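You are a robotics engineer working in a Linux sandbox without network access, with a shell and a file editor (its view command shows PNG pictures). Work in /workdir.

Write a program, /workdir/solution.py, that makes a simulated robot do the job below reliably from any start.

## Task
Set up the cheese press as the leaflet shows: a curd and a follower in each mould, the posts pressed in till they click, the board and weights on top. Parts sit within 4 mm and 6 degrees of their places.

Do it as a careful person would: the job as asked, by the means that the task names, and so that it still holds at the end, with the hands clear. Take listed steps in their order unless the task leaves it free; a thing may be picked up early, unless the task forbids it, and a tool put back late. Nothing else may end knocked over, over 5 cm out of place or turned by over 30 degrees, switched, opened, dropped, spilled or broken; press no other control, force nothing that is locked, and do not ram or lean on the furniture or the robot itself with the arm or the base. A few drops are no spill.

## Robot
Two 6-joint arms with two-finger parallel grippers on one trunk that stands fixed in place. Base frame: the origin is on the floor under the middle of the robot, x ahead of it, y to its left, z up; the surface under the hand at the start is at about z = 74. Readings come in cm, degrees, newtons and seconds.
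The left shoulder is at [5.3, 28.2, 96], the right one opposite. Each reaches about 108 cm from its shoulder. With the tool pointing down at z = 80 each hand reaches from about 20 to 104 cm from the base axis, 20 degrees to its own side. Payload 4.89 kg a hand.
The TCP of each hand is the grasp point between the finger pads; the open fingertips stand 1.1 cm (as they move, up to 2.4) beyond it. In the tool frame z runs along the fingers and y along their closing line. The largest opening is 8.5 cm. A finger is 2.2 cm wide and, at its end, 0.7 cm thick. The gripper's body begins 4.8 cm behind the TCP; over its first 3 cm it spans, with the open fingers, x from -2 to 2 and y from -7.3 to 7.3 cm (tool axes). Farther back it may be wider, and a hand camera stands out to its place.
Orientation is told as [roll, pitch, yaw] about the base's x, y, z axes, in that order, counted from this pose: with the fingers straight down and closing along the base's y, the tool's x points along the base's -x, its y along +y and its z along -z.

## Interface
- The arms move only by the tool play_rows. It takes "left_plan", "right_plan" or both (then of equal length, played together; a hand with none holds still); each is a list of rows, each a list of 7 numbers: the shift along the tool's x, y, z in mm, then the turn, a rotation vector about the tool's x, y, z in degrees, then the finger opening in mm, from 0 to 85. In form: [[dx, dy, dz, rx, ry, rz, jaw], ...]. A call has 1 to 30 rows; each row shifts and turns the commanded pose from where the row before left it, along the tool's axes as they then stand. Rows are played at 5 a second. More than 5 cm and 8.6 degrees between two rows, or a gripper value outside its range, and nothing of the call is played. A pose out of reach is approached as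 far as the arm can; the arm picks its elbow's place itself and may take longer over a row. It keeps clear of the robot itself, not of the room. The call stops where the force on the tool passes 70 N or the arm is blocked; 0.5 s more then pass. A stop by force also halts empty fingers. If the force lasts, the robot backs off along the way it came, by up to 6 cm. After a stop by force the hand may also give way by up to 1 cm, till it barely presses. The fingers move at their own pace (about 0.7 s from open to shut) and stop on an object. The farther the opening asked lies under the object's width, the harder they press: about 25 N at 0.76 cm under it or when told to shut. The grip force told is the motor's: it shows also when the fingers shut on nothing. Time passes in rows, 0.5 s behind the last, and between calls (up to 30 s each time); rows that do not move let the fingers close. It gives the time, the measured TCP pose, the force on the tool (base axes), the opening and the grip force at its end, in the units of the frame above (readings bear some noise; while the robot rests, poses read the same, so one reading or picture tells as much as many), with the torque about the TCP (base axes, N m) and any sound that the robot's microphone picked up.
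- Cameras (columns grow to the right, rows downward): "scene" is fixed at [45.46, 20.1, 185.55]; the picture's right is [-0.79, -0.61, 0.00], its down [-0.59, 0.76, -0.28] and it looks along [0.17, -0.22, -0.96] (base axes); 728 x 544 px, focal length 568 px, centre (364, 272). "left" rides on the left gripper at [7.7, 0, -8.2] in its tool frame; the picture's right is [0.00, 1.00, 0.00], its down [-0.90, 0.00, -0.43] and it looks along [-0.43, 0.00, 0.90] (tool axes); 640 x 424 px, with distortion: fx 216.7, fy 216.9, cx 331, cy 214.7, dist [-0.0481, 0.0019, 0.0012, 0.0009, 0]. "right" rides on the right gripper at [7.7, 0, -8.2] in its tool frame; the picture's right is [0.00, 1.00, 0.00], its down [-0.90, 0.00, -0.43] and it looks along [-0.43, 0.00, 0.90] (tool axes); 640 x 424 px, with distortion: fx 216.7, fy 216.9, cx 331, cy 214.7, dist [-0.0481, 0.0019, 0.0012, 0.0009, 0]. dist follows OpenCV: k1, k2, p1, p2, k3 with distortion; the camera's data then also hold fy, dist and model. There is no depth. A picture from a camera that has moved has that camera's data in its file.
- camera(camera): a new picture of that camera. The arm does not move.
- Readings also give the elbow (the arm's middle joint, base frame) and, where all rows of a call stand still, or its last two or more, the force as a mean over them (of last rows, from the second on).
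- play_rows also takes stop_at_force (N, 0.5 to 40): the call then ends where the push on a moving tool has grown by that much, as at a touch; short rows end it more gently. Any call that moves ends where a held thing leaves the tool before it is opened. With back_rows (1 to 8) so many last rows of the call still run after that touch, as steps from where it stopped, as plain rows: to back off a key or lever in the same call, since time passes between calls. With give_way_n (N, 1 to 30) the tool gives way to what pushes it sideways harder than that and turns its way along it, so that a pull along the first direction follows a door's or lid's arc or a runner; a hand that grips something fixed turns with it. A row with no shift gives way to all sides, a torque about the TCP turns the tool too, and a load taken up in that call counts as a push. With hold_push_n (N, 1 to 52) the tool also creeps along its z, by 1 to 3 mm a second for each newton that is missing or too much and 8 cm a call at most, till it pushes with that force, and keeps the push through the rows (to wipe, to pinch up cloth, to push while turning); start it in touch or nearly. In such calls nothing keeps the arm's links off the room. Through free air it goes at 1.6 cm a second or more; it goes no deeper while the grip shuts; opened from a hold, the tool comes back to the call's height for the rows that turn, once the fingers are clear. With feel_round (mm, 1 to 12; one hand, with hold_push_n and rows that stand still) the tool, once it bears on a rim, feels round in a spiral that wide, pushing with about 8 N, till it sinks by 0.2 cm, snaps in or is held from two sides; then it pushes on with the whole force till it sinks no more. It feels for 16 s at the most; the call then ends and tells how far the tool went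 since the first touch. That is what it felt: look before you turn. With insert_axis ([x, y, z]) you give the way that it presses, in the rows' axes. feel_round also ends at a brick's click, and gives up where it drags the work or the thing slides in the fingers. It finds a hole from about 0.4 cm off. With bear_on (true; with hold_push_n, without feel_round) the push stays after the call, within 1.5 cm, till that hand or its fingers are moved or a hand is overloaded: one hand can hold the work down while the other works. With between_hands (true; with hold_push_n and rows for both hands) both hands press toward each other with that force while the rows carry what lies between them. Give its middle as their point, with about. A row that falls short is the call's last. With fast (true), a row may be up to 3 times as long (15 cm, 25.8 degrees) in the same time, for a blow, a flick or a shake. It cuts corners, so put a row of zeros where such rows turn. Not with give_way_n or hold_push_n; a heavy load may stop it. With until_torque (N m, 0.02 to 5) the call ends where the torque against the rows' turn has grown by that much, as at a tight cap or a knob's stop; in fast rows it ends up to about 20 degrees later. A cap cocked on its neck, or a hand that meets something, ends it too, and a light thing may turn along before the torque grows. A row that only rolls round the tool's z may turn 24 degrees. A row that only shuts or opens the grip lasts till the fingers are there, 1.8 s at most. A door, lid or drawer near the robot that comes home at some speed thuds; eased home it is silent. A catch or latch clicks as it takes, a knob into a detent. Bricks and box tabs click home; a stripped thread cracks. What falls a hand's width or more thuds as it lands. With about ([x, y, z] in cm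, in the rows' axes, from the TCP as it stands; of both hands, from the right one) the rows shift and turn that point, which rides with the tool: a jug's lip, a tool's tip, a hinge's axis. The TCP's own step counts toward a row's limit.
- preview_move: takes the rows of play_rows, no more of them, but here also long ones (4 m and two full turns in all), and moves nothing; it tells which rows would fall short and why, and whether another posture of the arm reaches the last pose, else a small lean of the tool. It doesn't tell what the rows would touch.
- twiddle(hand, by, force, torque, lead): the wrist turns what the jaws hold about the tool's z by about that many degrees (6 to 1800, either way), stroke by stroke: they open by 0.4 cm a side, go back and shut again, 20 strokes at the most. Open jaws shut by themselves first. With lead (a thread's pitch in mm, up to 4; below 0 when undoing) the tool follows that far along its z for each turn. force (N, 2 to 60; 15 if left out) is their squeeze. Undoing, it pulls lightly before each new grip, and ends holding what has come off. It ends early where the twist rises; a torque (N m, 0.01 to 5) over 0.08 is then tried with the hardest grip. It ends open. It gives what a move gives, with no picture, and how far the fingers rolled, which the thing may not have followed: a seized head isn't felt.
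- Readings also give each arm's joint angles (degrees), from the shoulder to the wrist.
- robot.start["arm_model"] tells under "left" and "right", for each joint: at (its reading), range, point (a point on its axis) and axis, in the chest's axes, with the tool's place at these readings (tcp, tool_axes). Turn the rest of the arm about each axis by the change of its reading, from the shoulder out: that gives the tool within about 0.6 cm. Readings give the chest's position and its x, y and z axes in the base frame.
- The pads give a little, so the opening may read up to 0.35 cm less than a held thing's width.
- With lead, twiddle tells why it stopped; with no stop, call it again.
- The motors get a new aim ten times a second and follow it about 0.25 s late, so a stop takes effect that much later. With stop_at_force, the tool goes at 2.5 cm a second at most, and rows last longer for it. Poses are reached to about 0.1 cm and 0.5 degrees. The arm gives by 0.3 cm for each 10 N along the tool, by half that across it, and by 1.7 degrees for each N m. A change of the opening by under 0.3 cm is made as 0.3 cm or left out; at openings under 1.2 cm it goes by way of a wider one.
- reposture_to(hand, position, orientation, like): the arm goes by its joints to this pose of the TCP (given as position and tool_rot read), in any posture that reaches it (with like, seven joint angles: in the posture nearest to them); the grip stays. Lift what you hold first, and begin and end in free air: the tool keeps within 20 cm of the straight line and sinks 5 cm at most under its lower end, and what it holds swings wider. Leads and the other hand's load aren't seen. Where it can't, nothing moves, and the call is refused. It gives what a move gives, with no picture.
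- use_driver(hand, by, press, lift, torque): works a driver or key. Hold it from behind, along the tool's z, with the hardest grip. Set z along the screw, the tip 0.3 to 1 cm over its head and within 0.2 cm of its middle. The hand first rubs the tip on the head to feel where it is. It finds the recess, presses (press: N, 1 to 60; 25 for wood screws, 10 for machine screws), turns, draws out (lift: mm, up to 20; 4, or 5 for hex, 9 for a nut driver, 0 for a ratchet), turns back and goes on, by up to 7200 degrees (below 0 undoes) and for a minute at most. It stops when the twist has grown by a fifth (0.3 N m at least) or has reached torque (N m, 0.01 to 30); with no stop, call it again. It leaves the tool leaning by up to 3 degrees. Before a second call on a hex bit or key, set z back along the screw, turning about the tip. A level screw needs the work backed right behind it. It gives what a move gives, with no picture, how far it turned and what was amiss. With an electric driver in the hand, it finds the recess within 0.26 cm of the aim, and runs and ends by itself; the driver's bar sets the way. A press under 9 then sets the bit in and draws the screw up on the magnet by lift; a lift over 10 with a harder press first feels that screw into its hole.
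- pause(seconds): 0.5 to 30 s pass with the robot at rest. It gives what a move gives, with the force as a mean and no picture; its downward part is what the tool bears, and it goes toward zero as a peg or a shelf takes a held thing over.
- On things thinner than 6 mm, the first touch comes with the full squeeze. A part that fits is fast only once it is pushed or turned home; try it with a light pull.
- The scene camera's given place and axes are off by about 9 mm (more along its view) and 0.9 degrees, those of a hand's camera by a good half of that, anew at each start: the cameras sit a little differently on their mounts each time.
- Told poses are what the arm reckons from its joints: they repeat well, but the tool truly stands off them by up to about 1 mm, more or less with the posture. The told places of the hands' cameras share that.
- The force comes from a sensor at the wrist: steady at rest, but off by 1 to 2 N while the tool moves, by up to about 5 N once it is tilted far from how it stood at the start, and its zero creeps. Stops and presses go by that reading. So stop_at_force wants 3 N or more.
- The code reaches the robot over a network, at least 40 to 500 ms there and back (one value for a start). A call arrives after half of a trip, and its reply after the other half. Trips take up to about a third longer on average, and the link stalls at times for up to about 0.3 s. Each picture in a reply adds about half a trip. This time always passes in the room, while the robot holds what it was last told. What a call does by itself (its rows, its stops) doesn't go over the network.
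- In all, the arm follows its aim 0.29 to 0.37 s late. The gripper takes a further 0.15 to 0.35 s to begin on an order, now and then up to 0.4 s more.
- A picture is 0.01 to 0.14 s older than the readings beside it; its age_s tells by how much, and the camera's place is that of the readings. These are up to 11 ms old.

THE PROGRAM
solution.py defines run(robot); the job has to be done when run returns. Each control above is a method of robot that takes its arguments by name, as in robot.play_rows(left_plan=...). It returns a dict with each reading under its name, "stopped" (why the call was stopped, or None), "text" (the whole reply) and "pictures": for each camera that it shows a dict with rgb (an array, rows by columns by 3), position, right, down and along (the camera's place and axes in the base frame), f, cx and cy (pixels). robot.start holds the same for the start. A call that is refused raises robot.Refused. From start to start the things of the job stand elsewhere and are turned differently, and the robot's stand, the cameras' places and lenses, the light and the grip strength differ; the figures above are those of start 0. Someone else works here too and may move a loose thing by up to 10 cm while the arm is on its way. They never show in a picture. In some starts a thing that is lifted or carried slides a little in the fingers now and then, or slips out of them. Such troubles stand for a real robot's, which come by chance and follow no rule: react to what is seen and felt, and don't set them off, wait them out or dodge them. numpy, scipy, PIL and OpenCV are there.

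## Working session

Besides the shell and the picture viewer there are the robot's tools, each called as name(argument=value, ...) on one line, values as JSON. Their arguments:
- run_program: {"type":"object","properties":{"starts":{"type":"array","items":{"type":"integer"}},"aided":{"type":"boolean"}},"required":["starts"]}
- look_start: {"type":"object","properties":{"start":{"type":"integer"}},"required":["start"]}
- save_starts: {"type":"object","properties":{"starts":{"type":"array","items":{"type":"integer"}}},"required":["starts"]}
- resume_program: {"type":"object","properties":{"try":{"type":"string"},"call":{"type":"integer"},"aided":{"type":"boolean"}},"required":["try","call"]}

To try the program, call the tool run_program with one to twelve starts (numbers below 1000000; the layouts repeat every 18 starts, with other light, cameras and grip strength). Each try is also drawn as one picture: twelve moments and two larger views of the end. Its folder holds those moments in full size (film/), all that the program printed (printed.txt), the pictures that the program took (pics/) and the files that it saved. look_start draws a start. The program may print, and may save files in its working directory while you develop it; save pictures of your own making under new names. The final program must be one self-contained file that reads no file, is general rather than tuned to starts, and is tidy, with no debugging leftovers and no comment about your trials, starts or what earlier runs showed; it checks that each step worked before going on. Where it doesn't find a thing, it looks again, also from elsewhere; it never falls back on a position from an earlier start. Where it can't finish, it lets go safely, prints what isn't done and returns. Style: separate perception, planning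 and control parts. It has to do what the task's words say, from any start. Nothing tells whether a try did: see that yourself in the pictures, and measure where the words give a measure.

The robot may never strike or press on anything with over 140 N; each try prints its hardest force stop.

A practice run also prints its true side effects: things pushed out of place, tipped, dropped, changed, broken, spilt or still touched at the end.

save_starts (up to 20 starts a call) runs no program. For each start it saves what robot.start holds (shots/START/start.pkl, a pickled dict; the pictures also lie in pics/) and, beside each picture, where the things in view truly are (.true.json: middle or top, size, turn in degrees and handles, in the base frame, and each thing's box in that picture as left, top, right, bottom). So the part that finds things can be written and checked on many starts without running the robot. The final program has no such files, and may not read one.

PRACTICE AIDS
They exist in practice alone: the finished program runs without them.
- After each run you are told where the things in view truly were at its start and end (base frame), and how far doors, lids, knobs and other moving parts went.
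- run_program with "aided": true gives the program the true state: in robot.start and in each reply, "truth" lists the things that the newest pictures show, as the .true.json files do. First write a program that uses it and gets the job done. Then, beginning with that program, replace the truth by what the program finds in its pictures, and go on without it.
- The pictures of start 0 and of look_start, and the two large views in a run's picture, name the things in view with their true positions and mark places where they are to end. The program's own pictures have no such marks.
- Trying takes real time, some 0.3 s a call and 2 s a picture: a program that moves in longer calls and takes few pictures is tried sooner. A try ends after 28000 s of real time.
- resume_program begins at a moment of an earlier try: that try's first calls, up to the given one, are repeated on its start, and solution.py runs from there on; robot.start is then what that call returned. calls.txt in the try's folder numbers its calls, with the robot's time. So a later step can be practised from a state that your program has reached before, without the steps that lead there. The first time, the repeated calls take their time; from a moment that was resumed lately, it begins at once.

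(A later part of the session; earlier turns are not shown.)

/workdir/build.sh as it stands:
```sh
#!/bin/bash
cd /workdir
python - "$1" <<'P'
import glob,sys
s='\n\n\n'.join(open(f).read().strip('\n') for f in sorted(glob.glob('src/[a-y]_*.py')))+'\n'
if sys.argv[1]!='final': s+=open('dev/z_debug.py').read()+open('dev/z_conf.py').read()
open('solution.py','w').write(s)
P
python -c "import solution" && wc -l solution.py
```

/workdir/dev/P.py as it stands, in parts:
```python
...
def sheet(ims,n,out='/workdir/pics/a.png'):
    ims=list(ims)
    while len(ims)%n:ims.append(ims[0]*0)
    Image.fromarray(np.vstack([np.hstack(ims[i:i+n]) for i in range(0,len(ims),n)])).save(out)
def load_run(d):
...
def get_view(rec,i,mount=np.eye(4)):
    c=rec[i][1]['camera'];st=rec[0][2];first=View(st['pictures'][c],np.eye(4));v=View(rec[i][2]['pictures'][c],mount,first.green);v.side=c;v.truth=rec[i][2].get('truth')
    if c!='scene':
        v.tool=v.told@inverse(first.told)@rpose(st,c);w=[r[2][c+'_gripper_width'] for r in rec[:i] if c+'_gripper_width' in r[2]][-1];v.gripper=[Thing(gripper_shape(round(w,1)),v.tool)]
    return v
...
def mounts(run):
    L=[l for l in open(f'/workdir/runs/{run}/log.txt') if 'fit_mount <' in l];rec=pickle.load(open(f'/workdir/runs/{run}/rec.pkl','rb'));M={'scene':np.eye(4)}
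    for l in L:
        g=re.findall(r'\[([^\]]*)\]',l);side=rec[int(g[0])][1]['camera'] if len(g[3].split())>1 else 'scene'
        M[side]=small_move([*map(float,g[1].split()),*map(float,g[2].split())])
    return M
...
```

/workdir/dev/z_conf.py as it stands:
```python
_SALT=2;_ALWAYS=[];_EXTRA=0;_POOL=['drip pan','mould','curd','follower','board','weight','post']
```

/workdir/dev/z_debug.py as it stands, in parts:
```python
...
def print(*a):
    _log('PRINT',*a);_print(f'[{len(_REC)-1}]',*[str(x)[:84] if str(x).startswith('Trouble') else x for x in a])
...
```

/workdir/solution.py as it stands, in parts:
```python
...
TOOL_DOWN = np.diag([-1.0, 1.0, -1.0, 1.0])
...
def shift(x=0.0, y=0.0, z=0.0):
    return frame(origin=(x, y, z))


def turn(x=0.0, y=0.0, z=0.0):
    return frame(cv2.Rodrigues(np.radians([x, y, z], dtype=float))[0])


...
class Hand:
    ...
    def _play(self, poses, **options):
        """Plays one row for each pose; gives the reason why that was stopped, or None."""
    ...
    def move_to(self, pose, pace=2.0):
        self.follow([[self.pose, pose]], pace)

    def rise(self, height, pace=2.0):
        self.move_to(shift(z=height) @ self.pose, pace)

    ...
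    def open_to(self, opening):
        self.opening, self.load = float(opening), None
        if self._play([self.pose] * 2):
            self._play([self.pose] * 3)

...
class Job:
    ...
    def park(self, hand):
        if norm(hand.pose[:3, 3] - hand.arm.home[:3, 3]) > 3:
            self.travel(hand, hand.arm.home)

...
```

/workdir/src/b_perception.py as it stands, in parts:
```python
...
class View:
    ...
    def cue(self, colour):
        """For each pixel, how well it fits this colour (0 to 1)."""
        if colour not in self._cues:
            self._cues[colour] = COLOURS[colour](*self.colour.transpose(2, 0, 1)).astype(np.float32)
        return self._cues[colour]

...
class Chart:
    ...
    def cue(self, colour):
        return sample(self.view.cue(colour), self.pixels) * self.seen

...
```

run_program(starts=[358,369], aided=true)

```text
start 358: the program ran to its end; ended at 1393 s after 727 calls; force stops 0; side effects: none; picture: runs/033_start358/film.png
truly, at the start (base frame, cm): cheese press base middle [75.0, 4.4, 75.8], turned -92.0 degrees; drip pan middle [86.0, -19.7, 75.0], turned 0.0 degrees; cheese mould middle [63.6, -39.8, 77.3], turned 13.0 degrees; curd round middle [60.2, 7.3, 76.0], turned -169.0 degrees; follower middle [75.6, -46.3, 76.9], turned 83.0 degrees; cheese mould middle [62.2, -30.6, 77.3], turned -79.0 degrees; curd round middle [81.3, -32.1, 76.0], turned 69.0 degrees; follower middle [72.4, -14.2, 76.9], turned -30.0 degrees; pressing board middle [74.0, 31.9, 76.4], turned -92.0 degrees; iron weight middle [63.9, 50.8, 75.3], turned -83.0 degrees; iron weight middle [60.6, 39.2, 75.3], turned -27.0 degrees; iron weight middle [60.2, 18.4, 75.3], turned 58.0 degrees; press post middle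 [87.4, 35.8, 83.1], turned -91.0 degrees; press post middle [87.3, 30.8, 83.1], turned -91.0 degrees; press post middle [87.2, 25.8, 83.1], turned -91.0 degrees; press post middle [87.1, 20.8, 83.1], turned -91.0 degrees
truly, at the end (base frame, cm): cheese press base middle [75.0, 4.4, 75.8], turned -92.0 degrees; drip pan middle [86.0, -19.7, 75.0], turned 0.0 degrees; cheese mould middle [63.6, -39.8, 77.3], turned 13.0 degrees; curd round middle [60.2, 7.1, 76.0], turned -157.0 degrees; follower middle [75.6, -46.3, 76.9], turned 83.0 degrees; cheese mould middle [62.2, -30.6, 77.3], turned -79.0 degrees; curd round middle [81.3, -32.2, 76.0], turned 81.0 degrees; follower middle [72.4, -14.2, 76.9], turned -30.0 degrees; pressing board middle [74.0, 31.9, 76.4], turned -92.0 degrees; iron weight middle [63.9, 50.8, 75.3], turned -83.0 degrees; iron weight middle [60.6, 39.2, 75.3], turned -27.0 degrees; iron weight middle [60.2, 18.4, 75.3], turned 58.0 degrees; press post middle [87.4, 35.8, 83.1], turned -91.0 degrees; press post middle [87.3, 30.8, 83.1], turned -91.0 degrees; press post middle [87.2, 25.8, 83.1], turned -91.0 degrees; press post middle [87.1, 20.8, 83.1], turned -91.0 degrees
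8.5 ........!!.....!........ [4.57 1.58]
6.5 !!.!.!.!...!..!!....!!!! [4.59 1.36]
5.75 !.!!..!...!..!!.!.!..... [4.59 1.36]
ramp still ...!.!.....!........!... [4.59 1.41]
ramp move .!...!...!........!...!. [4.61 1.36]
ramp .6 ...!.!..!..!!!!.!.!..... [4.59 1.36]
slow move ....!.......!!!.!.!...!! [4.58 1.25]
step move !.!.!!.....!.....!...... [4.57 1.36]
giveway ...!!.!...!!!....!....!. [4.58 1.37]

start 369: the program ran to its end; ended at 1579 s after 727 calls; force stops 0; side effects: none; picture: runs/033_start369/film.png
truly, at the start (base frame, cm): cheese press base middle [72.7, -0.4, 75.8], turned -110.0 degrees; drip pan middle [73.5, -26.9, 75.0], turned 170.0 degrees; cheese mould middle [56.6, 8.4, 77.3], turned -92.0 degrees; curd round middle [47.5, -38.1, 76.0], turned -144.0 degrees; follower middle [60.5, -19.8, 76.9], turned -5.0 degrees; cheese mould middle [53.1, -51.6, 77.3], turned 87.0 degrees; curd round middle [49.8, -22.6, 76.8], turned -139.0 degrees; follower middle [63.1, -39.4, 76.9], turned -81.0 degrees; pressing board middle [63.5, 27.0, 76.4], turned -90.0 degrees; iron weight middle [84.7, 37.7, 75.3], turned -114.0 degrees; iron weight middle [54.5, 44.3, 75.3], turned 163.0 degrees; iron weight middle [50.9, 17.0, 75.3], turned 57.0 degrees; press post middle [75.8, 35.7, 83.1], turned -90.0 degrees; press post middle [75.8, 30.7, 83.1], turned -90.0 degrees; press post middle [75.7, 25.7, 83.1], turned -90.0 degrees; press post middle [75.7, 20.7, 83.1], turned -90.0 degrees
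truly, at the end (base frame, cm): cheese press base middle [72.7, -0.4, 75.8], turned -110.0 degrees; drip pan middle [73.5, -26.9, 75.0], turned 170.0 degrees; cheese mould middle [56.6, 8.4, 77.3], turned -92.0 degrees; curd round middle [47.4, -38.4, 76.0], turned -144.0 degrees; follower middle [60.5, -19.8, 76.9], turned -5.0 degrees; cheese mould middle [53.1, -51.6, 77.3], turned 87.0 degrees; curd round middle [49.7, -22.7, 76.8], turned -134.0 degrees; follower middle [63.1, -39.4, 76.9], turned -81.0 degrees; pressing board middle [63.5, 27.0, 76.4], turned -90.0 degrees; iron weight middle [84.7, 37.7, 75.3], turned -114.0 degrees; iron weight middle [54.5, 44.3, 75.3], turned 163.0 degrees; iron weight middle [50.9, 17.0, 75.3], turned 57.0 degrees; press post middle [75.8, 35.7, 83.1], turned -90.0 degrees; press post middle [75.8, 30.7, 83.1], turned -90.0 degrees; press post middle [75.7, 25.7, 83.1], turned -90.0 degrees; press post middle [75.7, 20.7, 83.1], turned -90.0 degrees
8.5 ......!...!..!!......... [4.55 1.32]
6.5 !....................... [4.56 1.38]
5.75 ........................ [4.52 1.6 ]
ramp still ...!........!.....!..... [4.57 1.19]
ramp move ........................ [4.54 1.34]
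ramp .6 .....!.!................ [4.54 1.25]
slow move ...!....!!!..!.......... [4.55 1.22]
step move .......................! [4.54 1.38]
giveway ...!.................... [4.57 1.14]
```

```bash
cd /workdir && cat > dev/x2.py <<'E'


def run(robot):
    job = Job(robot)
    curds = [t for t in robot.start["truth"] if "curd" in t["name"]]
    left, hand = job.hands.values()
    job.park(left)
    for curd, A in zip(curds, (4.5, 4.4)):
        if curd["tilt"] > 2:
            continue
        x, y, z = curd["centre"]
        s = ""
        for j, yaw in enumerate([-60] * 20 + [0] * 20 + [60] * 20):
            pose = shift(x, y, z + 2.25) @ turn(z=yaw) @ TOOL_DOWN
            hand.open_to(7.5)
            if j == 0:
                hand.move_to(shift(z=100 - hand.pose[2, 3]) @ hand.pose)
                hand.move_to(shift(z=100 - pose[2, 3]) @ pose, 4)
            if j % 20 == 0:
                hand.move_to(pose)
                s += "|"
            hand.move_to(pose)
            hand.opening = A
            stopped = hand._play([hand.pose] * 2)
            stopped = hand._play([hand.pose] * 2) or stopped
            f = [robot.pause(seconds=0.5)["right_grasp_force"] for _ in range(3)]
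            if j == 0:
                print(f)
            s += "!" * bool(stopped) + str(min(9, int(round(3 * np.mean(f)))))
        hand.open_to(7.5)
        hand.rise(8)
        print(A, s)
E
./build.sh final && cat dev/x2.py >> solution.py
```

```text
2164 solution.py
```

run_program(starts=[369,223,216,106], aided=true)

```text
start 369: the program ran to its end; ended at 1438 s after 855 calls; force stops 0; side effects: none; picture: runs/034_start369/film.png
truly, at the start (base frame, cm): cheese press base middle [72.7, -0.4, 75.8], turned -110.0 degrees; drip pan middle [73.5, -26.9, 75.0], turned 170.0 degrees; cheese mould middle [56.6, 8.4, 77.3], turned -92.0 degrees; curd round middle [47.5, -38.1, 76.0], turned -144.0 degrees; follower middle [60.5, -19.8, 76.9], turned -5.0 degrees; cheese mould middle [53.1, -51.6, 77.3], turned 87.0 degrees; curd round middle [49.8, -22.6, 76.8], turned -139.0 degrees; follower middle [63.1, -39.4, 76.9], turned -81.0 degrees; pressing board middle [63.5, 27.0, 76.4], turned -90.0 degrees; iron weight middle [84.7, 37.7, 75.3], turned -114.0 degrees; iron weight middle [54.5, 44.3, 75.3], turned 163.0 degrees; iron weight middle [50.9, 17.0, 75.3], turned 57.0 degrees; press post middle [75.8, 35.7, 83.1], turned -90.0 degrees; press post middle [75.8, 30.7, 83.1], turned -90.0 degrees; press post middle [75.7, 25.7, 83.1], turned -90.0 degrees; press post middle [75.7, 20.7, 83.1], turned -90.0 degrees
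truly, at the end (base frame, cm): cheese press base middle [72.7, -0.4, 75.8], turned -110.0 degrees; drip pan middle [73.5, -26.9, 75.0], turned 170.0 degrees; cheese mould middle [56.6, 8.4, 77.3], turned -92.0 degrees; curd round middle [47.5, -38.1, 76.0], turned -140.0 degrees; follower middle [60.5, -19.8, 76.9], turned -5.0 degrees; cheese mould middle [53.1, -51.6, 77.3], turned 87.0 degrees; curd round middle [49.8, -22.7, 76.8], turned -144.0 degrees; follower middle [63.1, -39.4, 76.9], turned -81.0 degrees; pressing board middle [63.5, 27.0, 76.4], turned -90.0 degrees; iron weight middle [84.7, 37.7, 75.3], turned -114.0 degrees; iron weight middle [54.5, 44.3, 75.3], turned 163.0 degrees; iron weight middle [50.9, 17.0, 75.3], turned 57.0 degrees; press post middle [75.8, 35.7, 83.1], turned -90.0 degrees; press post middle [75.8, 30.7, 83.1], turned -90.0 degrees; press post middle [75.7, 25.7, 83.1], turned -90.0 degrees; press post middle [75.7, 20.7, 83.1], turned -90.0 degrees
[2.3, 2.1, 1.9]
4.5 |67!225222321220323221|787!134!2244!3232223223|453!12!221112221211122
[2.2, 2.0, 2.6]
4.4 |!799796!35265364534636|!698!345767764676!67!336|98899!364!466546544454

start 223: the program ran to its end; ended at 1279 s after 855 calls; force stops 0; side effects: none; picture: runs/034_start223/film.png
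truly, at the start (base frame, cm): cheese press base middle [64.4, -0.1, 75.8], turned 174.0 degrees; drip pan middle [72.5, -27.8, 75.0], turned -76.0 degrees; cheese mould middle [56.5, -20.0, 77.3], turned -22.0 degrees; curd round middle [44.2, -27.4, 76.8], turned 95.0 degrees; follower middle [50.6, -44.6, 76.9], turned -108.0 degrees; cheese mould middle [67.1, -43.6, 77.3], turned -18.0 degrees; curd round middle [44.4, -9.4, 76.0], turned -142.0 degrees; follower middle [58.8, -30.1, 76.9], turned -172.0 degrees; pressing board middle [63.5, 22.0, 76.4], turned -87.0 degrees; iron weight middle [44.4, 45.9, 75.3], turned -99.0 degrees; iron weight middle [44.0, 36.4, 75.3], turned 94.0 degrees; iron weight middle [46.7, 21.2, 75.3], turned 132.0 degrees; press post middle [76.0, 30.0, 83.1], turned -91.0 degrees; press post middle [76.0, 25.0, 83.1], turned -91.0 degrees; press post middle [75.9, 20.0, 83.1], turned -91.0 degrees; press post middle [75.8, 15.0, 83.1], turned -91.0 degrees
truly, at the end (base frame, cm): cheese press base middle [64.4, -0.1, 75.8], turned 174.0 degrees; drip pan middle [72.5, -27.8, 75.0], turned -76.0 degrees; cheese mould middle [56.5, -20.0, 77.3], turned -22.0 degrees; curd round middle [44.1, -27.5, 76.8], turned 94.0 degrees; follower middle [50.6, -44.6, 76.9], turned -108.0 degrees; cheese mould middle [67.1, -43.6, 77.3], turned -18.0 degrees; curd round middle [44.4, -9.4, 76.0], turned -148.0 degrees; follower middle [58.8, -30.1, 76.9], turned -172.0 degrees; pressing board middle [63.5, 22.0, 76.4], turned -87.0 degrees; iron weight middle [44.4, 45.9, 75.3], turned -99.0 degrees; iron weight middle [44.0, 36.4, 75.3], turned 94.0 degrees; iron weight middle [46.7, 21.2, 75.3], turned 132.0 degrees; press post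 middle [76.0, 30.0, 83.1], turned -91.0 degrees; press post middle [76.0, 25.0, 83.1], turned -91.0 degrees; press post middle [75.9, 20.0, 83.1], turned -91.0 degrees; press post middle [75.8, 15.0, 83.1], turned -91.0 degrees
[1.5, 1.5, 2.0]
4.5 |!56!6!57775766675658665|7!66!6!566787476!5656646|686!565!46!4!6!5!5!5645464!5
[3.1, 2.7, 2.9]
4.4 |9688!588677696!5!675676|!78!466575!46466!4!365364|66987887776787867868

start 216: the program ran to its end; ended at 645 s after 428 calls; force stops 0; side effects: none; picture: runs/034_start216/film.png
truly, at the start (base frame, cm): cheese press base middle [76.8, -8.3, 75.8], turned -90.0 degrees; drip pan middle [83.3, -34.2, 75.0], turned -90.0 degrees; cheese mould middle [70.2, -31.7, 77.3], turned -96.0 degrees; curd round middle [51.5, -20.3, 76.5], turned 83.0 degrees; follower middle [69.6, -49.2, 76.9], turned 67.0 degrees; cheese mould middle [61.0, -10.1, 77.3], turned 119.0 degrees; curd round middle [55.9, -30.5, 76.8], turned 94.0 degrees; follower middle [58.1, -48.7, 76.9], turned -172.0 degrees; pressing board middle [67.8, 21.0, 76.4], turned -92.0 degrees; iron weight middle [56.4, 19.5, 75.3], turned 91.0 degrees; iron weight middle [93.4, 31.3, 75.3], turned -106.0 degrees; iron weight middle [59.3, 0.8, 75.3], turned -82.0 degrees; press post middle [84.5, 26.0, 83.1], turned -105.0 degrees; press post middle [83.2, 21.2, 83.1], turned -105.0 degrees; press post middle [82.0, 16.3, 83.1], turned -105.0 degrees; press post middle [80.7, 11.5, 83.1], turned -105.0 degrees
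truly, at the end (base frame, cm): cheese press base middle [76.8, -8.3, 75.8], turned -90.0 degrees; drip pan middle [83.3, -34.2, 75.0], turned -90.0 degrees; cheese mould middle [70.2, -31.7, 77.3], turned -96.0 degrees; curd round middle [51.3, -20.4, 76.4], turned 82.0 degrees; follower middle [69.6, -49.2, 76.9], turned 67.0 degrees; cheese mould middle [61.0, -10.1, 77.3], turned 119.0 degrees; curd round middle [55.9, -30.5, 76.8], turned 71.0 degrees; follower middle [58.1, -48.7, 76.9], turned -172.0 degrees; pressing board middle [67.8, 21.0, 76.4], turned -92.0 degrees; iron weight middle [56.4, 19.5, 75.3], turned 91.0 degrees; iron weight middle [93.4, 31.3, 75.3], turned -106.0 degrees; iron weight middle [59.3, 0.8, 75.3], turned -82.0 degrees; press post middle [84.5, 26.0, 83.1], turned -105.0 degrees; press post middle [83.2, 21.2, 83.1], turned -105.0 degrees; press post middle [82.0, 16.3, 83.1], turned -105.0 degrees; press post middle [80.7, 11.5, 83.1], turned -105.0 degrees
[4.1, 4.3, 4.5]
4.4 |99!5!45!4!45!47!34!35!3!3!3!4!3!5|9!5!49!499!49!464!36754!7!26|7!46!468!47!7865!47!467656

start 106: the program ran to its end; ended at 1162 s after 855 calls; force stops 0; side effects: none; picture: runs/034_start106/film.png
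truly, at the start (base frame, cm): cheese press base middle [75.0, 4.4, 75.8], turned -92.0 degrees; drip pan middle [86.0, -19.7, 75.0], turned 0.0 degrees; cheese mould middle [63.6, -39.8, 77.3], turned 13.0 degrees; curd round middle [60.2, 7.3, 76.0], turned -169.0 degrees; follower middle [75.6, -46.3, 76.9], turned 83.0 degrees; cheese mould middle [62.2, -30.6, 77.3], turned -79.0 degrees; curd round middle [81.3, -32.1, 76.0], turned 69.0 degrees; follower middle [72.4, -14.2, 76.9], turned -30.0 degrees; pressing board middle [74.0, 31.9, 76.4], turned -92.0 degrees; iron weight middle [63.9, 50.8, 75.3], turned -83.0 degrees; iron weight middle [60.6, 39.2, 75.3], turned -27.0 degrees; iron weight middle [60.2, 18.4, 75.3], turned 58.0 degrees; press post middle [87.4, 35.8, 83.1], turned -91.0 degrees; press post middle [87.3, 30.8, 83.1], turned -91.0 degrees; press post middle [87.2, 25.8, 83.1], turned -91.0 degrees; press post middle [87.1, 20.8, 83.1], turned -91.0 degrees
truly, at the end (base frame, cm): cheese press base middle [75.0, 4.4, 75.8], turned -92.0 degrees; drip pan middle [86.0, -19.7, 75.0], turned 0.0 degrees; cheese mould middle [63.6, -39.8, 77.3], turned 13.0 degrees; curd round middle [60.1, 7.2, 76.0], turned -171.0 degrees; follower middle [75.6, -46.3, 76.9], turned 83.0 degrees; cheese mould middle [62.2, -30.6, 77.3], turned -79.0 degrees; curd round middle [81.3, -32.2, 76.0], turned 64.0 degrees; follower middle [72.4, -14.2, 76.9], turned -30.0 degrees; pressing board middle [74.0, 31.9, 76.4], turned -92.0 degrees; iron weight middle [63.9, 50.8, 75.3], turned -83.0 degrees; iron weight middle [60.6, 39.2, 75.3], turned -27.0 degrees; iron weight middle [60.2, 18.4, 75.3], turned 58.0 degrees; press post middle [87.4, 35.8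, 83.1], turned -91.0 degrees; press post middle [87.3, 30.8, 83.1], turned -91.0 degrees; press post middle [87.2, 25.8, 83.1], turned -91.0 degrees; press post middle [87.1, 20.8, 83.1], turned -91.0 degrees
[1.8, 1.6, 1.6]
4.5 |57!6!26!426!4!4!3!243!2!343!23|!466!35!53546!4!464446!436|!5!4545455!4!5!354!344544!3
[2.8, 2.3, 2.5]
4.4 |87!7!56!5!65!54!4!564!5!5!24!44|!24254!343!354!3!254!454!5!4|!946!4!365!44535!4!454454!4
```

```bash
cd /workdir && echo 'def run(robot):
    pass' > solution.py; sed -n '180,186p' runs/030_start369/calls.txt | cut -c1-150
```

```text
180 435.0 s play_rows
181 437.1 s play_rows
182 439.2 s play_rows
183 440.9 s play_rows
184 443.0 s play_rows
185 445.2 s play_rows
186 449.1 s play_rows
```

resume_program(try="030_start369", call=185, aided=true)

```text
start 369: the program ran to its end; ended at 445 s after 0 calls; force stops 0; side effects: cp curd0 broken; picture: runs/035_start369/film.png
truly, at the start (base frame, cm): cheese press base middle [72.7, -0.4, 75.8], turned -110.0 degrees; drip pan middle [73.5, -26.9, 75.0], turned 170.0 degrees; cheese mould middle [56.6, 8.4, 77.3], turned -92.0 degrees; curd round middle [47.5, -38.1, 76.0], turned -144.0 degrees; follower middle [60.5, -19.8, 76.9], turned -5.0 degrees; cheese mould middle [53.1, -51.6, 77.3], turned 87.0 degrees; curd round middle [49.8, -22.6, 76.8], turned -139.0 degrees; follower middle [63.1, -39.4, 76.9], turned -81.0 degrees; pressing board middle [63.5, 27.0, 76.4], turned -90.0 degrees; iron weight middle [84.7, 37.7, 75.3], turned -114.0 degrees; iron weight middle [54.5, 44.3, 75.3], turned 163.0 degrees; iron weight middle [50.9, 17.0, 75.3], turned 57.0 degrees; press post middle [75.8, 35.7, 83.1], turned -90.0 degrees; press post middle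 [75.8, 30.7, 83.1], turned -90.0 degrees; press post middle [75.7, 25.7, 83.1], turned -90.0 degrees; press post middle [75.7, 20.7, 83.1], turned -90.0 degrees
truly, at the end (base frame, cm): cheese press base middle [72.6, -0.4, 75.8], turned -110.0 degrees; drip pan middle [70.4, 0.4, 78.0], turned -110.0 degrees; cheese mould middle [73.9, 3.2, 80.7], turned -97.0 degrees; curd round middle [47.5, -38.2, 76.0], turned -144.0 degrees; follower middle [60.5, -19.8, 76.9], turned -5.0 degrees; cheese mould middle [71.3, -4.0, 80.7], turned 123.0 degrees; curd round middle [73.9, 3.1, 79.8], turned -128.0 degrees; follower middle [63.1, -39.4, 76.9], turned -81.0 degrees; pressing board middle [63.5, 27.0, 76.4], turned -90.0 degrees; iron weight middle [84.7, 37.7, 75.3], turned -114.0 degrees; iron weight middle [54.5, 44.3, 75.3], turned 163.0 degrees; iron weight middle [50.9, 17.0, 75.3], turned 57.0 degrees; press post middle [75.8, 35.7, 83.1], turned -90.0 degrees; press post middle [75.8, 30.7, 83.1], turned -90.0 degrees; press post middle [75.7, 25.7, 83.1], turned -90.0 degrees; press post middle [75.7, 20.7, 83.1], turned -90.0 degrees
```

```bash
cd /workdir && cat src/c_planning.py | sed -n 150,397p
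```

```text
                           yaws[0] + s * (yaws[1] - yaws[0]),
                           start[:3, 2] + s * (goal[:3, 2] - start[:3, 2])) for s in shares]
        lifts = [lift_needed(arm, terrain, pose, points) for pose in poses]
        poses = [shift(z=lift) @ pose for lift, pose in zip(arch(shares, lifts), poses)]
        if all(arm.strain(pose) < np.inf for pose in poses[0 if lifts[0] else 1:]):
            return [[start, poses[0]], poses]
    return None


def arch(xs, ys):
    """The lowest curve without dips that passes over all the points."""
    kept = []
    for point in zip(xs, ys):
        while len(kept) > 1 and np.interp(kept[-1][0], *zip(kept[-2], point)) >= kept[-1][1]:
            kept.pop()
        kept.append(point)
    return np.interp(xs, *zip(*kept))


@dataclass(frozen=True)
class Grip:
    """A way to hold a part. The fingertips end at the point, in the part's frame."""
    point: tuple
    width: float
    approach: float         # the opening on the way to the part
    release: float          # the opening to let go with
    closing: tuple = (0,)   # the openings asked for in turn; small steps spare a soft part
    spins: tuple = tuple(range(0, 360, 15))
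    cost: float = 0.0

    def tool(self, spin, pitch):
        """The tool's pose in the part's frame, leaning by pitch about the closing line."""
        corner = 1.1 * (np.cos(np.radians(pitch)) + abs(np.sin(np.radians(pitch))))
        return (shift(*self.point) @ shift(z=corner) @ turn(z=spin) @ turn(y=pitch) @ TOOL_DOWN
                @ shift(z=1.1 - fingertip(self.width)))


GRIPS = {
    PAN: [Grip((0, PAN_WALL_Y, 0.8), 0.28, 1.6, 1.3, spins=(0, 180)),
          Grip((0, -6.5, 0.25), 2.8, 5.0, 3.8, spins=(90, 270), cost=3)],
    MOULD: [Grip((0, 0, 4.2), 6.0, 7.8, 6.9, closing=(5.4,))],
    CURD: [Grip((0, 0, 2.1), 4.9, 7.5, 5.8, closing=(5.6, 5.3, 5.0, 4.7, 4.4))],
    FOLLOWER: [Grip((0, 0, 2.8), 2.6, 5.5, 3.8)],
    POST: [Grip((0, 0, height), 1.6, 3.4, 3.0, cost=cost)
           for height, cost in ((12.8, 0), (9.5, 1), (6.0, 1))],
    BOARD: [Grip((0, 0, BOARD_TOP + 0.3), 1.3, 3.2, 2.6)],
    WEIGHT: [Grip((0, 0, 0.6), 5.5, 7.5, 6.5)],
}
RELAY_GRIPS = {     # only good for laying a part down elsewhere
    POST: [Grip((0, 0, height), 1.6, 2.3, 3.0, spins=(0, 10, 170, 180, 190, 350), cost=4)
           for height in np.linspace(0.4, 14.5, 10)],
    MOULD: [replace(GRIPS[MOULD][0], point=(0, 0, 1.5), cost=4)],
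}
PUSH_GAP = 0.8
PITCHES = (0, 10, 20, 30, 38, 45, 53, 60, 75, 90, 105, 120, 135, 150)


@dataclass
class Transfer:
    """How one arm takes a thing and brings it to a goal."""
    cost: float
    arm: Arm
    thing: Thing
    grip: Grip
    pick: np.ndarray
    place: np.ndarray

    @property
    def load(self):
        return Thing(self.thing.shape, inverse(self.pick) @ self.thing.pose)


def grips(shape, goal):
    return GRIPS[shape] + (RELAY_GRIPS.get(shape, []) if tilt(goal) > 45 else [])


def with_level_side(thing):
    """A round thing's pose, spun about its axis so that its y axis is level."""
    if thing.shape.period or tilt(thing.pose) < 1:
        return thing.pose
    return thing.pose @ turn(z=np.degrees(np.arctan2(thing.pose[2, 1], thing.pose[2, 0])))


def raised_clear(terrain, tool, widths, most):
    """The pose, lifted by at most so much to get the fingertips off what is under them."""
    lift = max(terrain.overlap(apply(tool, hand_points(width)[0]), 0) for width in widths) + 0.2
    return shift(z=np.clip(lift, 0, most)) @ tool


def holds(arm, terrain, thing, grip, pitch, opening, leeway=0.0):
    """The cost, spin and tool pose of each way to hold the thing with this grip and pitch.

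    leeway is how far the fingers may stay above their place where something is in their way.
    """
    lying, pose = 30 < tilt(thing.pose) < 150, with_level_side(thing)
    for spin in grip.spins:
        local = grip.tool(spin, pitch)
        tool = pose @ local
        if abs(tool[2, 1]) > (0.2 if lying and not thing.shape.period else 0.6):
            continue
        tool = raised_clear(terrain, tool, (grip.width, opening), 1.0 if lying else leeway)
        cost = (pose_cost(arm, terrain, tool, opening) + 3 * abs(tool[2, 1])
                + 4 * sum(abs(miss @ tool[:3, 1]) > 0.6 for miss in thing.misses))
        if cost < np.inf and thing.shape.distance(
                apply(local, hand_points(grip.width)[1])).min() > 0.05:
            yield cost, spin, tool


def plan_transfer(tools, thing, goal, terrain):
    """The easiest way to bring a thing to a goal in one go, or None.

    tools gives the present pose of each arm that may do it.
    """
    shape, best = thing.shape, None
    for lean in PITCHES:
        lean_cost = lean / 12 if tilt(thing.pose) < 30 else 0.0
        if lean > 65 + tilt(goal) or (best is not None and best.cost < lean_cost):
            break
        options = []
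        for arm, grip, pitch in product(tools, grips(shape, goal), {lean, -lean}):
            picks = list(holds(arm, terrain, thing, grip, pitch, grip.approach))
            places = picks and list(holds(arm, terrain, Thing(shape, goal), grip, pitch,
                                          grip.release, leeway=5.0 * (shape is CURD)))
            yaw, yaws = arm.yaw(tools[arm]), [arm.yaw(tool) for _, _, tool in places]
            for pick_cost, pick_spin, pick in picks:
                pick_yaw = arm.yaw(pick)
                for (place_cost, spin, place), place_yaw in zip(places, yaws):
                    if not shape.period or (spin - pick_spin) % shape.period == 0:
                        turning = (abs(pick_yaw - yaw) + abs(place_yaw - pick_yaw)) / 300
                        leaning = lean_cost or 6 * (1 + max(pick[2, 2], place[2, 2]))
                        cost = leaning + grip.cost + pick_cost + place_cost + turning
                        options.append(Transfer(cost, arm, thing, grip, pick, place))
        for option in sorted(options, key=lambda option: option.cost)[:6]:
            if best is not None and best.cost < option.cost:
                break
            if plan_path(option.arm, terrain, option.pick, option.place, option.grip.width,
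                         option.load):
                best = option
                break
    return best


def plan_relay(tools, thing, goal, terrain, spots):
    """The best of the spots at which to set a thing down and take it anew, or None."""
    options = []
    for spot in sorted(spots, key=lambda spot: norm(spot[:2, 3] - (55, 0)))[:60]:
        onward = plan_transfer(tools, Thing(thing.shape, spot), goal, terrain)
        first = onward and plan_transfer(tools, thing, spot, terrain)
        if first:
            options.append((first.cost + onward.cost, spot))
        if len(options) == 8:
            break
    return min(options, key=lambda option: option[0])[1] if options else None


def hold_cost(arms, terrain, thing):
    """How awkward it is to take a thing from about straight above; infinite if it can't be done."""
    leans = [lean for lean in PITCHES if abs(lean - tilt(thing.pose)) < 35]
    ways = product(arms, grips(thing.shape, thing.pose), leans, (1, -1))
    return min((cost + grip.cost for arm, grip, lean, sign in ways
                for cost, _, _ in holds(arm, terrain, thing, grip, sign * lean, grip.approach)),
               default=np.inf)


def pushers(arms, terrain, thing, course):
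    """The cost, arm and tool pose of each way to set shut fingertips down behind a thing."""
    track = shift(*thing.middle[:2], TABLE_Z) @ turn(z=course)
    rear = apply(inverse(track) @ thing.pose, thing.shape.corners)[:, 0].min()
    axes = np.vstack([-UP, circle(0.3, -1, count=8), circle(0.7, -1, count=8)])
    for aside, yaw, axis in product((0, 0.5, -0.5), range(0, 360, 90), axes):
        tool = tool_pose((0, aside, 0), yaw, axis) @ shift(z=-fingertip(0))
        fingers = apply(tool, hand_points(0.0)[0])
        lift = 0.35 - fingers[:, 2].min()
        front = fingers[fingers[:, 2] + lift < 2 * (thing.middle[2] - TABLE_Z), 0].max()
        tool = track @ shift(rear - front - PUSH_GAP, 0, lift) @ tool
        for arm in arms:
            cost = pose_cost(arm, terrain, tool, 0.0) + 2 * abs(aside) + norm(axis[:2])
            if cost < np.inf:
                yield cost, arm, tool


def slides(thing, ahead, others, table):
    """The thing after each cm that it can slide ahead, perhaps brushing past others."""
    for distance in range(1, 17):
        moved = Thing(thing.shape, shift(*distance * ahead) @ thing.pose)
        surface = apply(moved.pose, shape_points(thing.shape))
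        if (inset(table, moved.middle) < min(8, inset(table, thing.middle))
                or any(other.distance(surface).min() < -0.3 - distance / 25 for other in others)):
            return
        yield distance, moved


def plan_shove(arms, thing, others, table):
    """How to push a hemmed-in thing free: the arm, its first pose and its shift; or None."""
    before, after = Terrain([thing, *others]), Terrain(others)
    least, best = np.inf, None
    for angle in range(0, 360, 90 if thing.shape is POST else 30):
        course = heading(with_level_side(thing)) + angle
        ahead, options = turn(z=course)[:3, 0], list(pushers(arms, before, thing, course))
        for distance, moved in slides(thing, ahead, others, table):
            way = (distance + PUSH_GAP) * ahead
            options = [(cost, arm, tool) for cost, arm, tool in options
                       if pose_cost(arm, after, shift(*way) @ tool, 0.0) < np.inf]
            if not options:
                break
            cost, arm, tool = min(options, key=lambda option: option[0])
            cost += hold_cost(arms, after, moved) + 0.1 * abs(distance - 6)
            if cost < least:
                least, best = cost, (arm, tool, way)
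    return best


def plan_press(tools, post, others):
    """The arm and the pose with which shut fingertips rest on top of a post, or None."""
    terrain, top = Terrain(others), apply(post.pose, POST.height * UP)
    options = []
    for arm, spin, lean, sign in product(tools, range(0, 360, 15), PITCHES, (1, -1)):
        corner = 1.0 * sign * (lean > 0)
        tool = (shift(*top) @ turn(z=spin) @ turn(y=sign * lean) @ TOOL_DOWN
                @ shift(corner, 0, -fingertip(0)))
        cost = (pose_cost(arm, terrain, shift(z=0.5) @ tool, 0.0) + lean / 8
                + abs(arm.yaw(tool) - arm.yaw(tools[arm])) / 300
                + norm(tool[:3, 3] - tools[arm][:3, 3]) / 100)
        options.append((cost, arm, tool))
    cost, arm, tool = min(options, key=lambda option: option[0])
    return (arm, tool) if cost < np.inf else None


LOOKOUT = tool_pose((56, 0, TABLE_Z + 60), 0, np.array([0.12, 0, -1]))     # sees the whole table


def plan_look(arm, terrain, target, height, yaw=0.0, lean=0.0):
    """A pose from which the hand's camera sees the target from about that height above it.

    yaw is counted from the arm's bearing, and the tool leans outwards by lean.
    """
    bearing = arm.bearing(target)
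    outward, ahead = turn(z=bearing)[:3, 0], turn(z=bearing + yaw)[:3, 0]
    attitude = tool_pose((0, 0, 0), bearing + yaw, np.tan(np.radians(lean)) * outward - UP)
    for back in range(0, 40, 2):
        eye = target + height * (UP - 0.1 * ahead) - (back + height * lean / 80) * outward
        tool = shift(*(eye - apply(attitude, CAMERA_EYE))) @ attitude
        tool = shift(z=lift_needed(arm, terrain, tool, np.vstack(hand_points(8.5)))) @ tool
        if arm.strain(tool) < 1.8:
            return tool
    return None
```

```bash
cd /workdir && ./lq 030_start327 176 400 | cut -c1-150 | grep -v "travel\|adjust\|choose\|pick right\|pick left\|looks_empty\|best_of\|grasp/\|rise/" | head -60
cat > dev/t45.py <<'E'
exec(open('dev/P.py').read())
run='030_start327';rec=load_run(run);M=mounts(run);ims=[];cs=[]
for i in (138,141,175,214):
    v=get_view(rec,i,M[rec[i][1]['camera']]);print(v.side,v.green)
    ims.append(v.rgb.astype('u1')[40:400,130:530]);cs.append(np.dstack([v.cue('cream')*255]*3).astype('u1')[40:400,130:530])
sheet(ims+cs,4)
E
python dev/t45.py
```

```text
[196] find_stray < add_stray curd m0.00 at [61.45 -19.54 76.28] t89.1 ERR [-0.05 0.06 -0.02] tilt 90
[203] right_way_round < study curd m0.85 at [61.5 -19.57 76.33] t89.4 ERR [0. 0.03 0.03] tilt 90
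[206] observe curd m1.00 at [61.99 -19.51 76.13] t87.8 ERR [0.49 0.09 -0.17] tilt 90
[208] r pick/feel_down/feel_along 15 [59.52,-20.03,77.01] [-0.1,-42.5,13.0] F [0.4,-1.2,2.1] w 7.51 0.1 
[209] observe curd m0.46 at [62.25 -19.37 76.5] t95.3 ERR [0.75 0.23 0.2] tilt 90
[211] observe curd m0.98 at [61.95 -19.5 76.21] t88.3 ERR [0.45 0.1 -0.09] tilt 90
[213] r pick/feel_down/feel_along 14 [59.53,-20.02,77.0] [-0.2,-43.5,12.9] F [0.7,-0.9,2.8] w 7.51 0.2 
[214] observe curd m0.34 at [61.76 -19.52 76.21] t88.3 ERR [0.26 0.08 -0.09] tilt 90
[214] PRINT Trouble: a curd has left its place.
[235] find_stray < add_stray curd m0.00 at [61.46 -19.56 76.25] t89.8 ERR [-0.04 0.04 -0.05] tilt 90
[242] right_way_round < study curd m0.86 at [61.5 -19.58 76.28] t89.6 ERR [0. 0.02 -0.02] tilt 90
[245] observe curd m0.82 at [61.71 -19.53 76.28] t89.6 ERR [0.21 0.07 -0.02] tilt 90
[247] r pick/feel_down/feel_along 14 [59.47,-20.05,77.02] [-0.1,-36.7,12.8] F [0.2,-1.7,1.9] w 7.51 0.1 
[248] observe curd m0.61 at [62.3 -19.42 76.28] t89.6 ERR [0.8 0.18 -0.02] tilt 90
[250] observe curd m0.84 at [61.76 -19.56 76.28] t89.6 ERR [0.26 0.04 -0.02] tilt 90
[252] r pick/feel_down/feel_along 14 [59.49,-20.01,77.25] [-0.1,-36.7,12.3] F [0.1,-1.0,2.2] w 7.51 0.0 
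[253] observe curd m0.77 at [62.29 -19.41 76.28] t89.6 ERR [0.79 0.19 -0.02] tilt 90
[255] observe curd m0.86 at [61.74 -19.54 76.28] t89.6 ERR [0.24 0.06 -0.02] tilt 90
[257] r pick/feel_down/feel_along 14 [59.53,-19.94,77.11] [0.4,-36.4,12.5] F [0.3,-1.0,2.5] w 7.51 0.0 
[258] observe curd m0.71 at [62.28 -19.43 76.28] t89.6 ERR [0.78 0.17 -0.02] tilt 90
[260] observe curd m0.86 at [61.74 -19.54 76.28] t89.6 ERR [0.24 0.06 -0.02] tilt 90
[262] r pick/feel_down/feel_along 14 [59.47,-20.0,77.2] [0.2,-36.4,12.0] F [-0.6,-1.1,2.2] w 7.51 0.0 
[263] observe curd m0.72 at [62.29 -19.41 76.28] t89.6 ERR [0.79 0.19 -0.02] tilt 90
[263] PRINT Trouble: the curd could not be taken.
[291] right_way_round < study curd m0.84 at [61.51 -19.57 76.32] t89.9 ERR [0.01 0.03 0.02] tilt 90
[294] observe curd m1.00 at [61.95 -19.49 76.14] t88.3 ERR [0.45 0.11 -0.16] tilt 90
[296] r pick/feel_down/feel_along 15 [59.66,-19.99,76.91] [-0.1,-43.4,12.7] F [0.5,-1.5,2.8] w 7.51 0.0 
[297] observe curd m0.23 at [61.5 -19.5 76.14] t88.3 ERR [0. 0.1 -0.16] tilt 90
[297] PRINT Trouble: the curd is not where it was seen.
[318] find_stray < add_stray curd m0.85 at [61.48 -19.55 76.29] t89.9 ERR [-0.02 0.05 -0.01] tilt 90
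[325] right_way_round < study curd m0.87 at [61.51 -19.58 76.32] t89.8 ERR [0.01 0.02 0.02] tilt 90
[328] observe curd m0.99 at [61.96 -19.5 76.18] t87.3 ERR [0.46 0.1 -0.12] tilt 90
[330] r pick/feel_down/feel_along 14 [59.51,-20.02,76.91] [-0.1,-42.4,13.0] F [0.6,-1.0,2.6] w 7.51 0.0 
[331] observe curd m0.25 at [61.85 -19.47 76.18] t87.3 ERR [0.35 0.13 -0.12] tilt 90
[331] PRINT Trouble: the curd is not where it was seen.
[352] find_stray < add_stray curd m0.00 at [61.48 -19.53 76.26] t89.9 ERR [-0.02 0.07 -0.04] tilt 90
[359] right_way_round < study curd m0.85 at [61.51 -19.56 76.3] t90.2 ERR [0.01 0.04 0.] tilt 90
[364] observe curd m0.92 at [61.94 -19.48 76.19] t90.8 ERR [0.44 0.12 -0.11] tilt 90
[366] r pick/feel_down/feel_along 12 [61.35,-19.71,77.94] [-0.2,-44.2,12.7] F [0.6,-1.6,2.5] w 7.51 0.0 
[367] observe curd m0.84 at [62.06 -19.47 76.43] t87.7 ERR [0.56 0.13 0.13] tilt 90
[376] held curd m0.62 at [47.82 17.38 83.75] t85.5 ERR [0.52 -0.02 0.05] tilt 92 shift [0.2 0.15 0.22] rot [-0.05 -4.47 0.]
[378] r line_up/feel_down/feel_along 14 [47.08,17.27,79.1] [0.0,-40.9,0.4] F [0.7,-0.6,0.8] w 4.39 2.4 
[379] held curd m0.69 at [47.81 17.21 77.05] t89.6 ERR [0.51 0.01 -0.05] tilt 96 shift [0.01 0.04 0.01] rot [0.08 -0.2 0.]
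[381] held curd m0.74 at [47.79 17.19 77.02] t89.9 ERR [0.49 -0.01 0.02] tilt 97 shift [0.01 0.02 0.] rot [0.01 -0.07 -0.]
[383] r insert/feel_down/feel_along 2 [47.1,17.25,78.66] [0.4,-40.5,0.6] F [0.6,-1.0,0.7] w 4.39 1.5 
[384] r put/put/open_to 2 [47.11,17.26,78.63] [-0.1,-40.2,0.9] F [0.5,-1.4,2.0] w 5.75 0.1 
[386] inspect curd m0.91 at [47.29 17.26 76.18] t89.5 ERR [0.29 0.06 -0.12] tilt 90
[390] observe curd m1.00 at [46.93 17.26 76.18] t89.5 ERR [-0.07 0.06 -0.12] tilt 90
[392] l pick/feel_down/feel_along 15 [49.37,17.27,76.9] [-0.1,44.4,0.1] F [-0.6,1.4,-1.4] w 7.48 0.0 
[393] observe curd m0.96 at [46.91 17.27 76.18] t89.5 ERR [-0.09 0.07 -0.12] tilt 90
right [-0.34 -0.06  4.83]
right [-0.32 -0.07  4.68]
right [-0.32 -0.07  4.71]
right [-0.32 -0.07  4.73]
```

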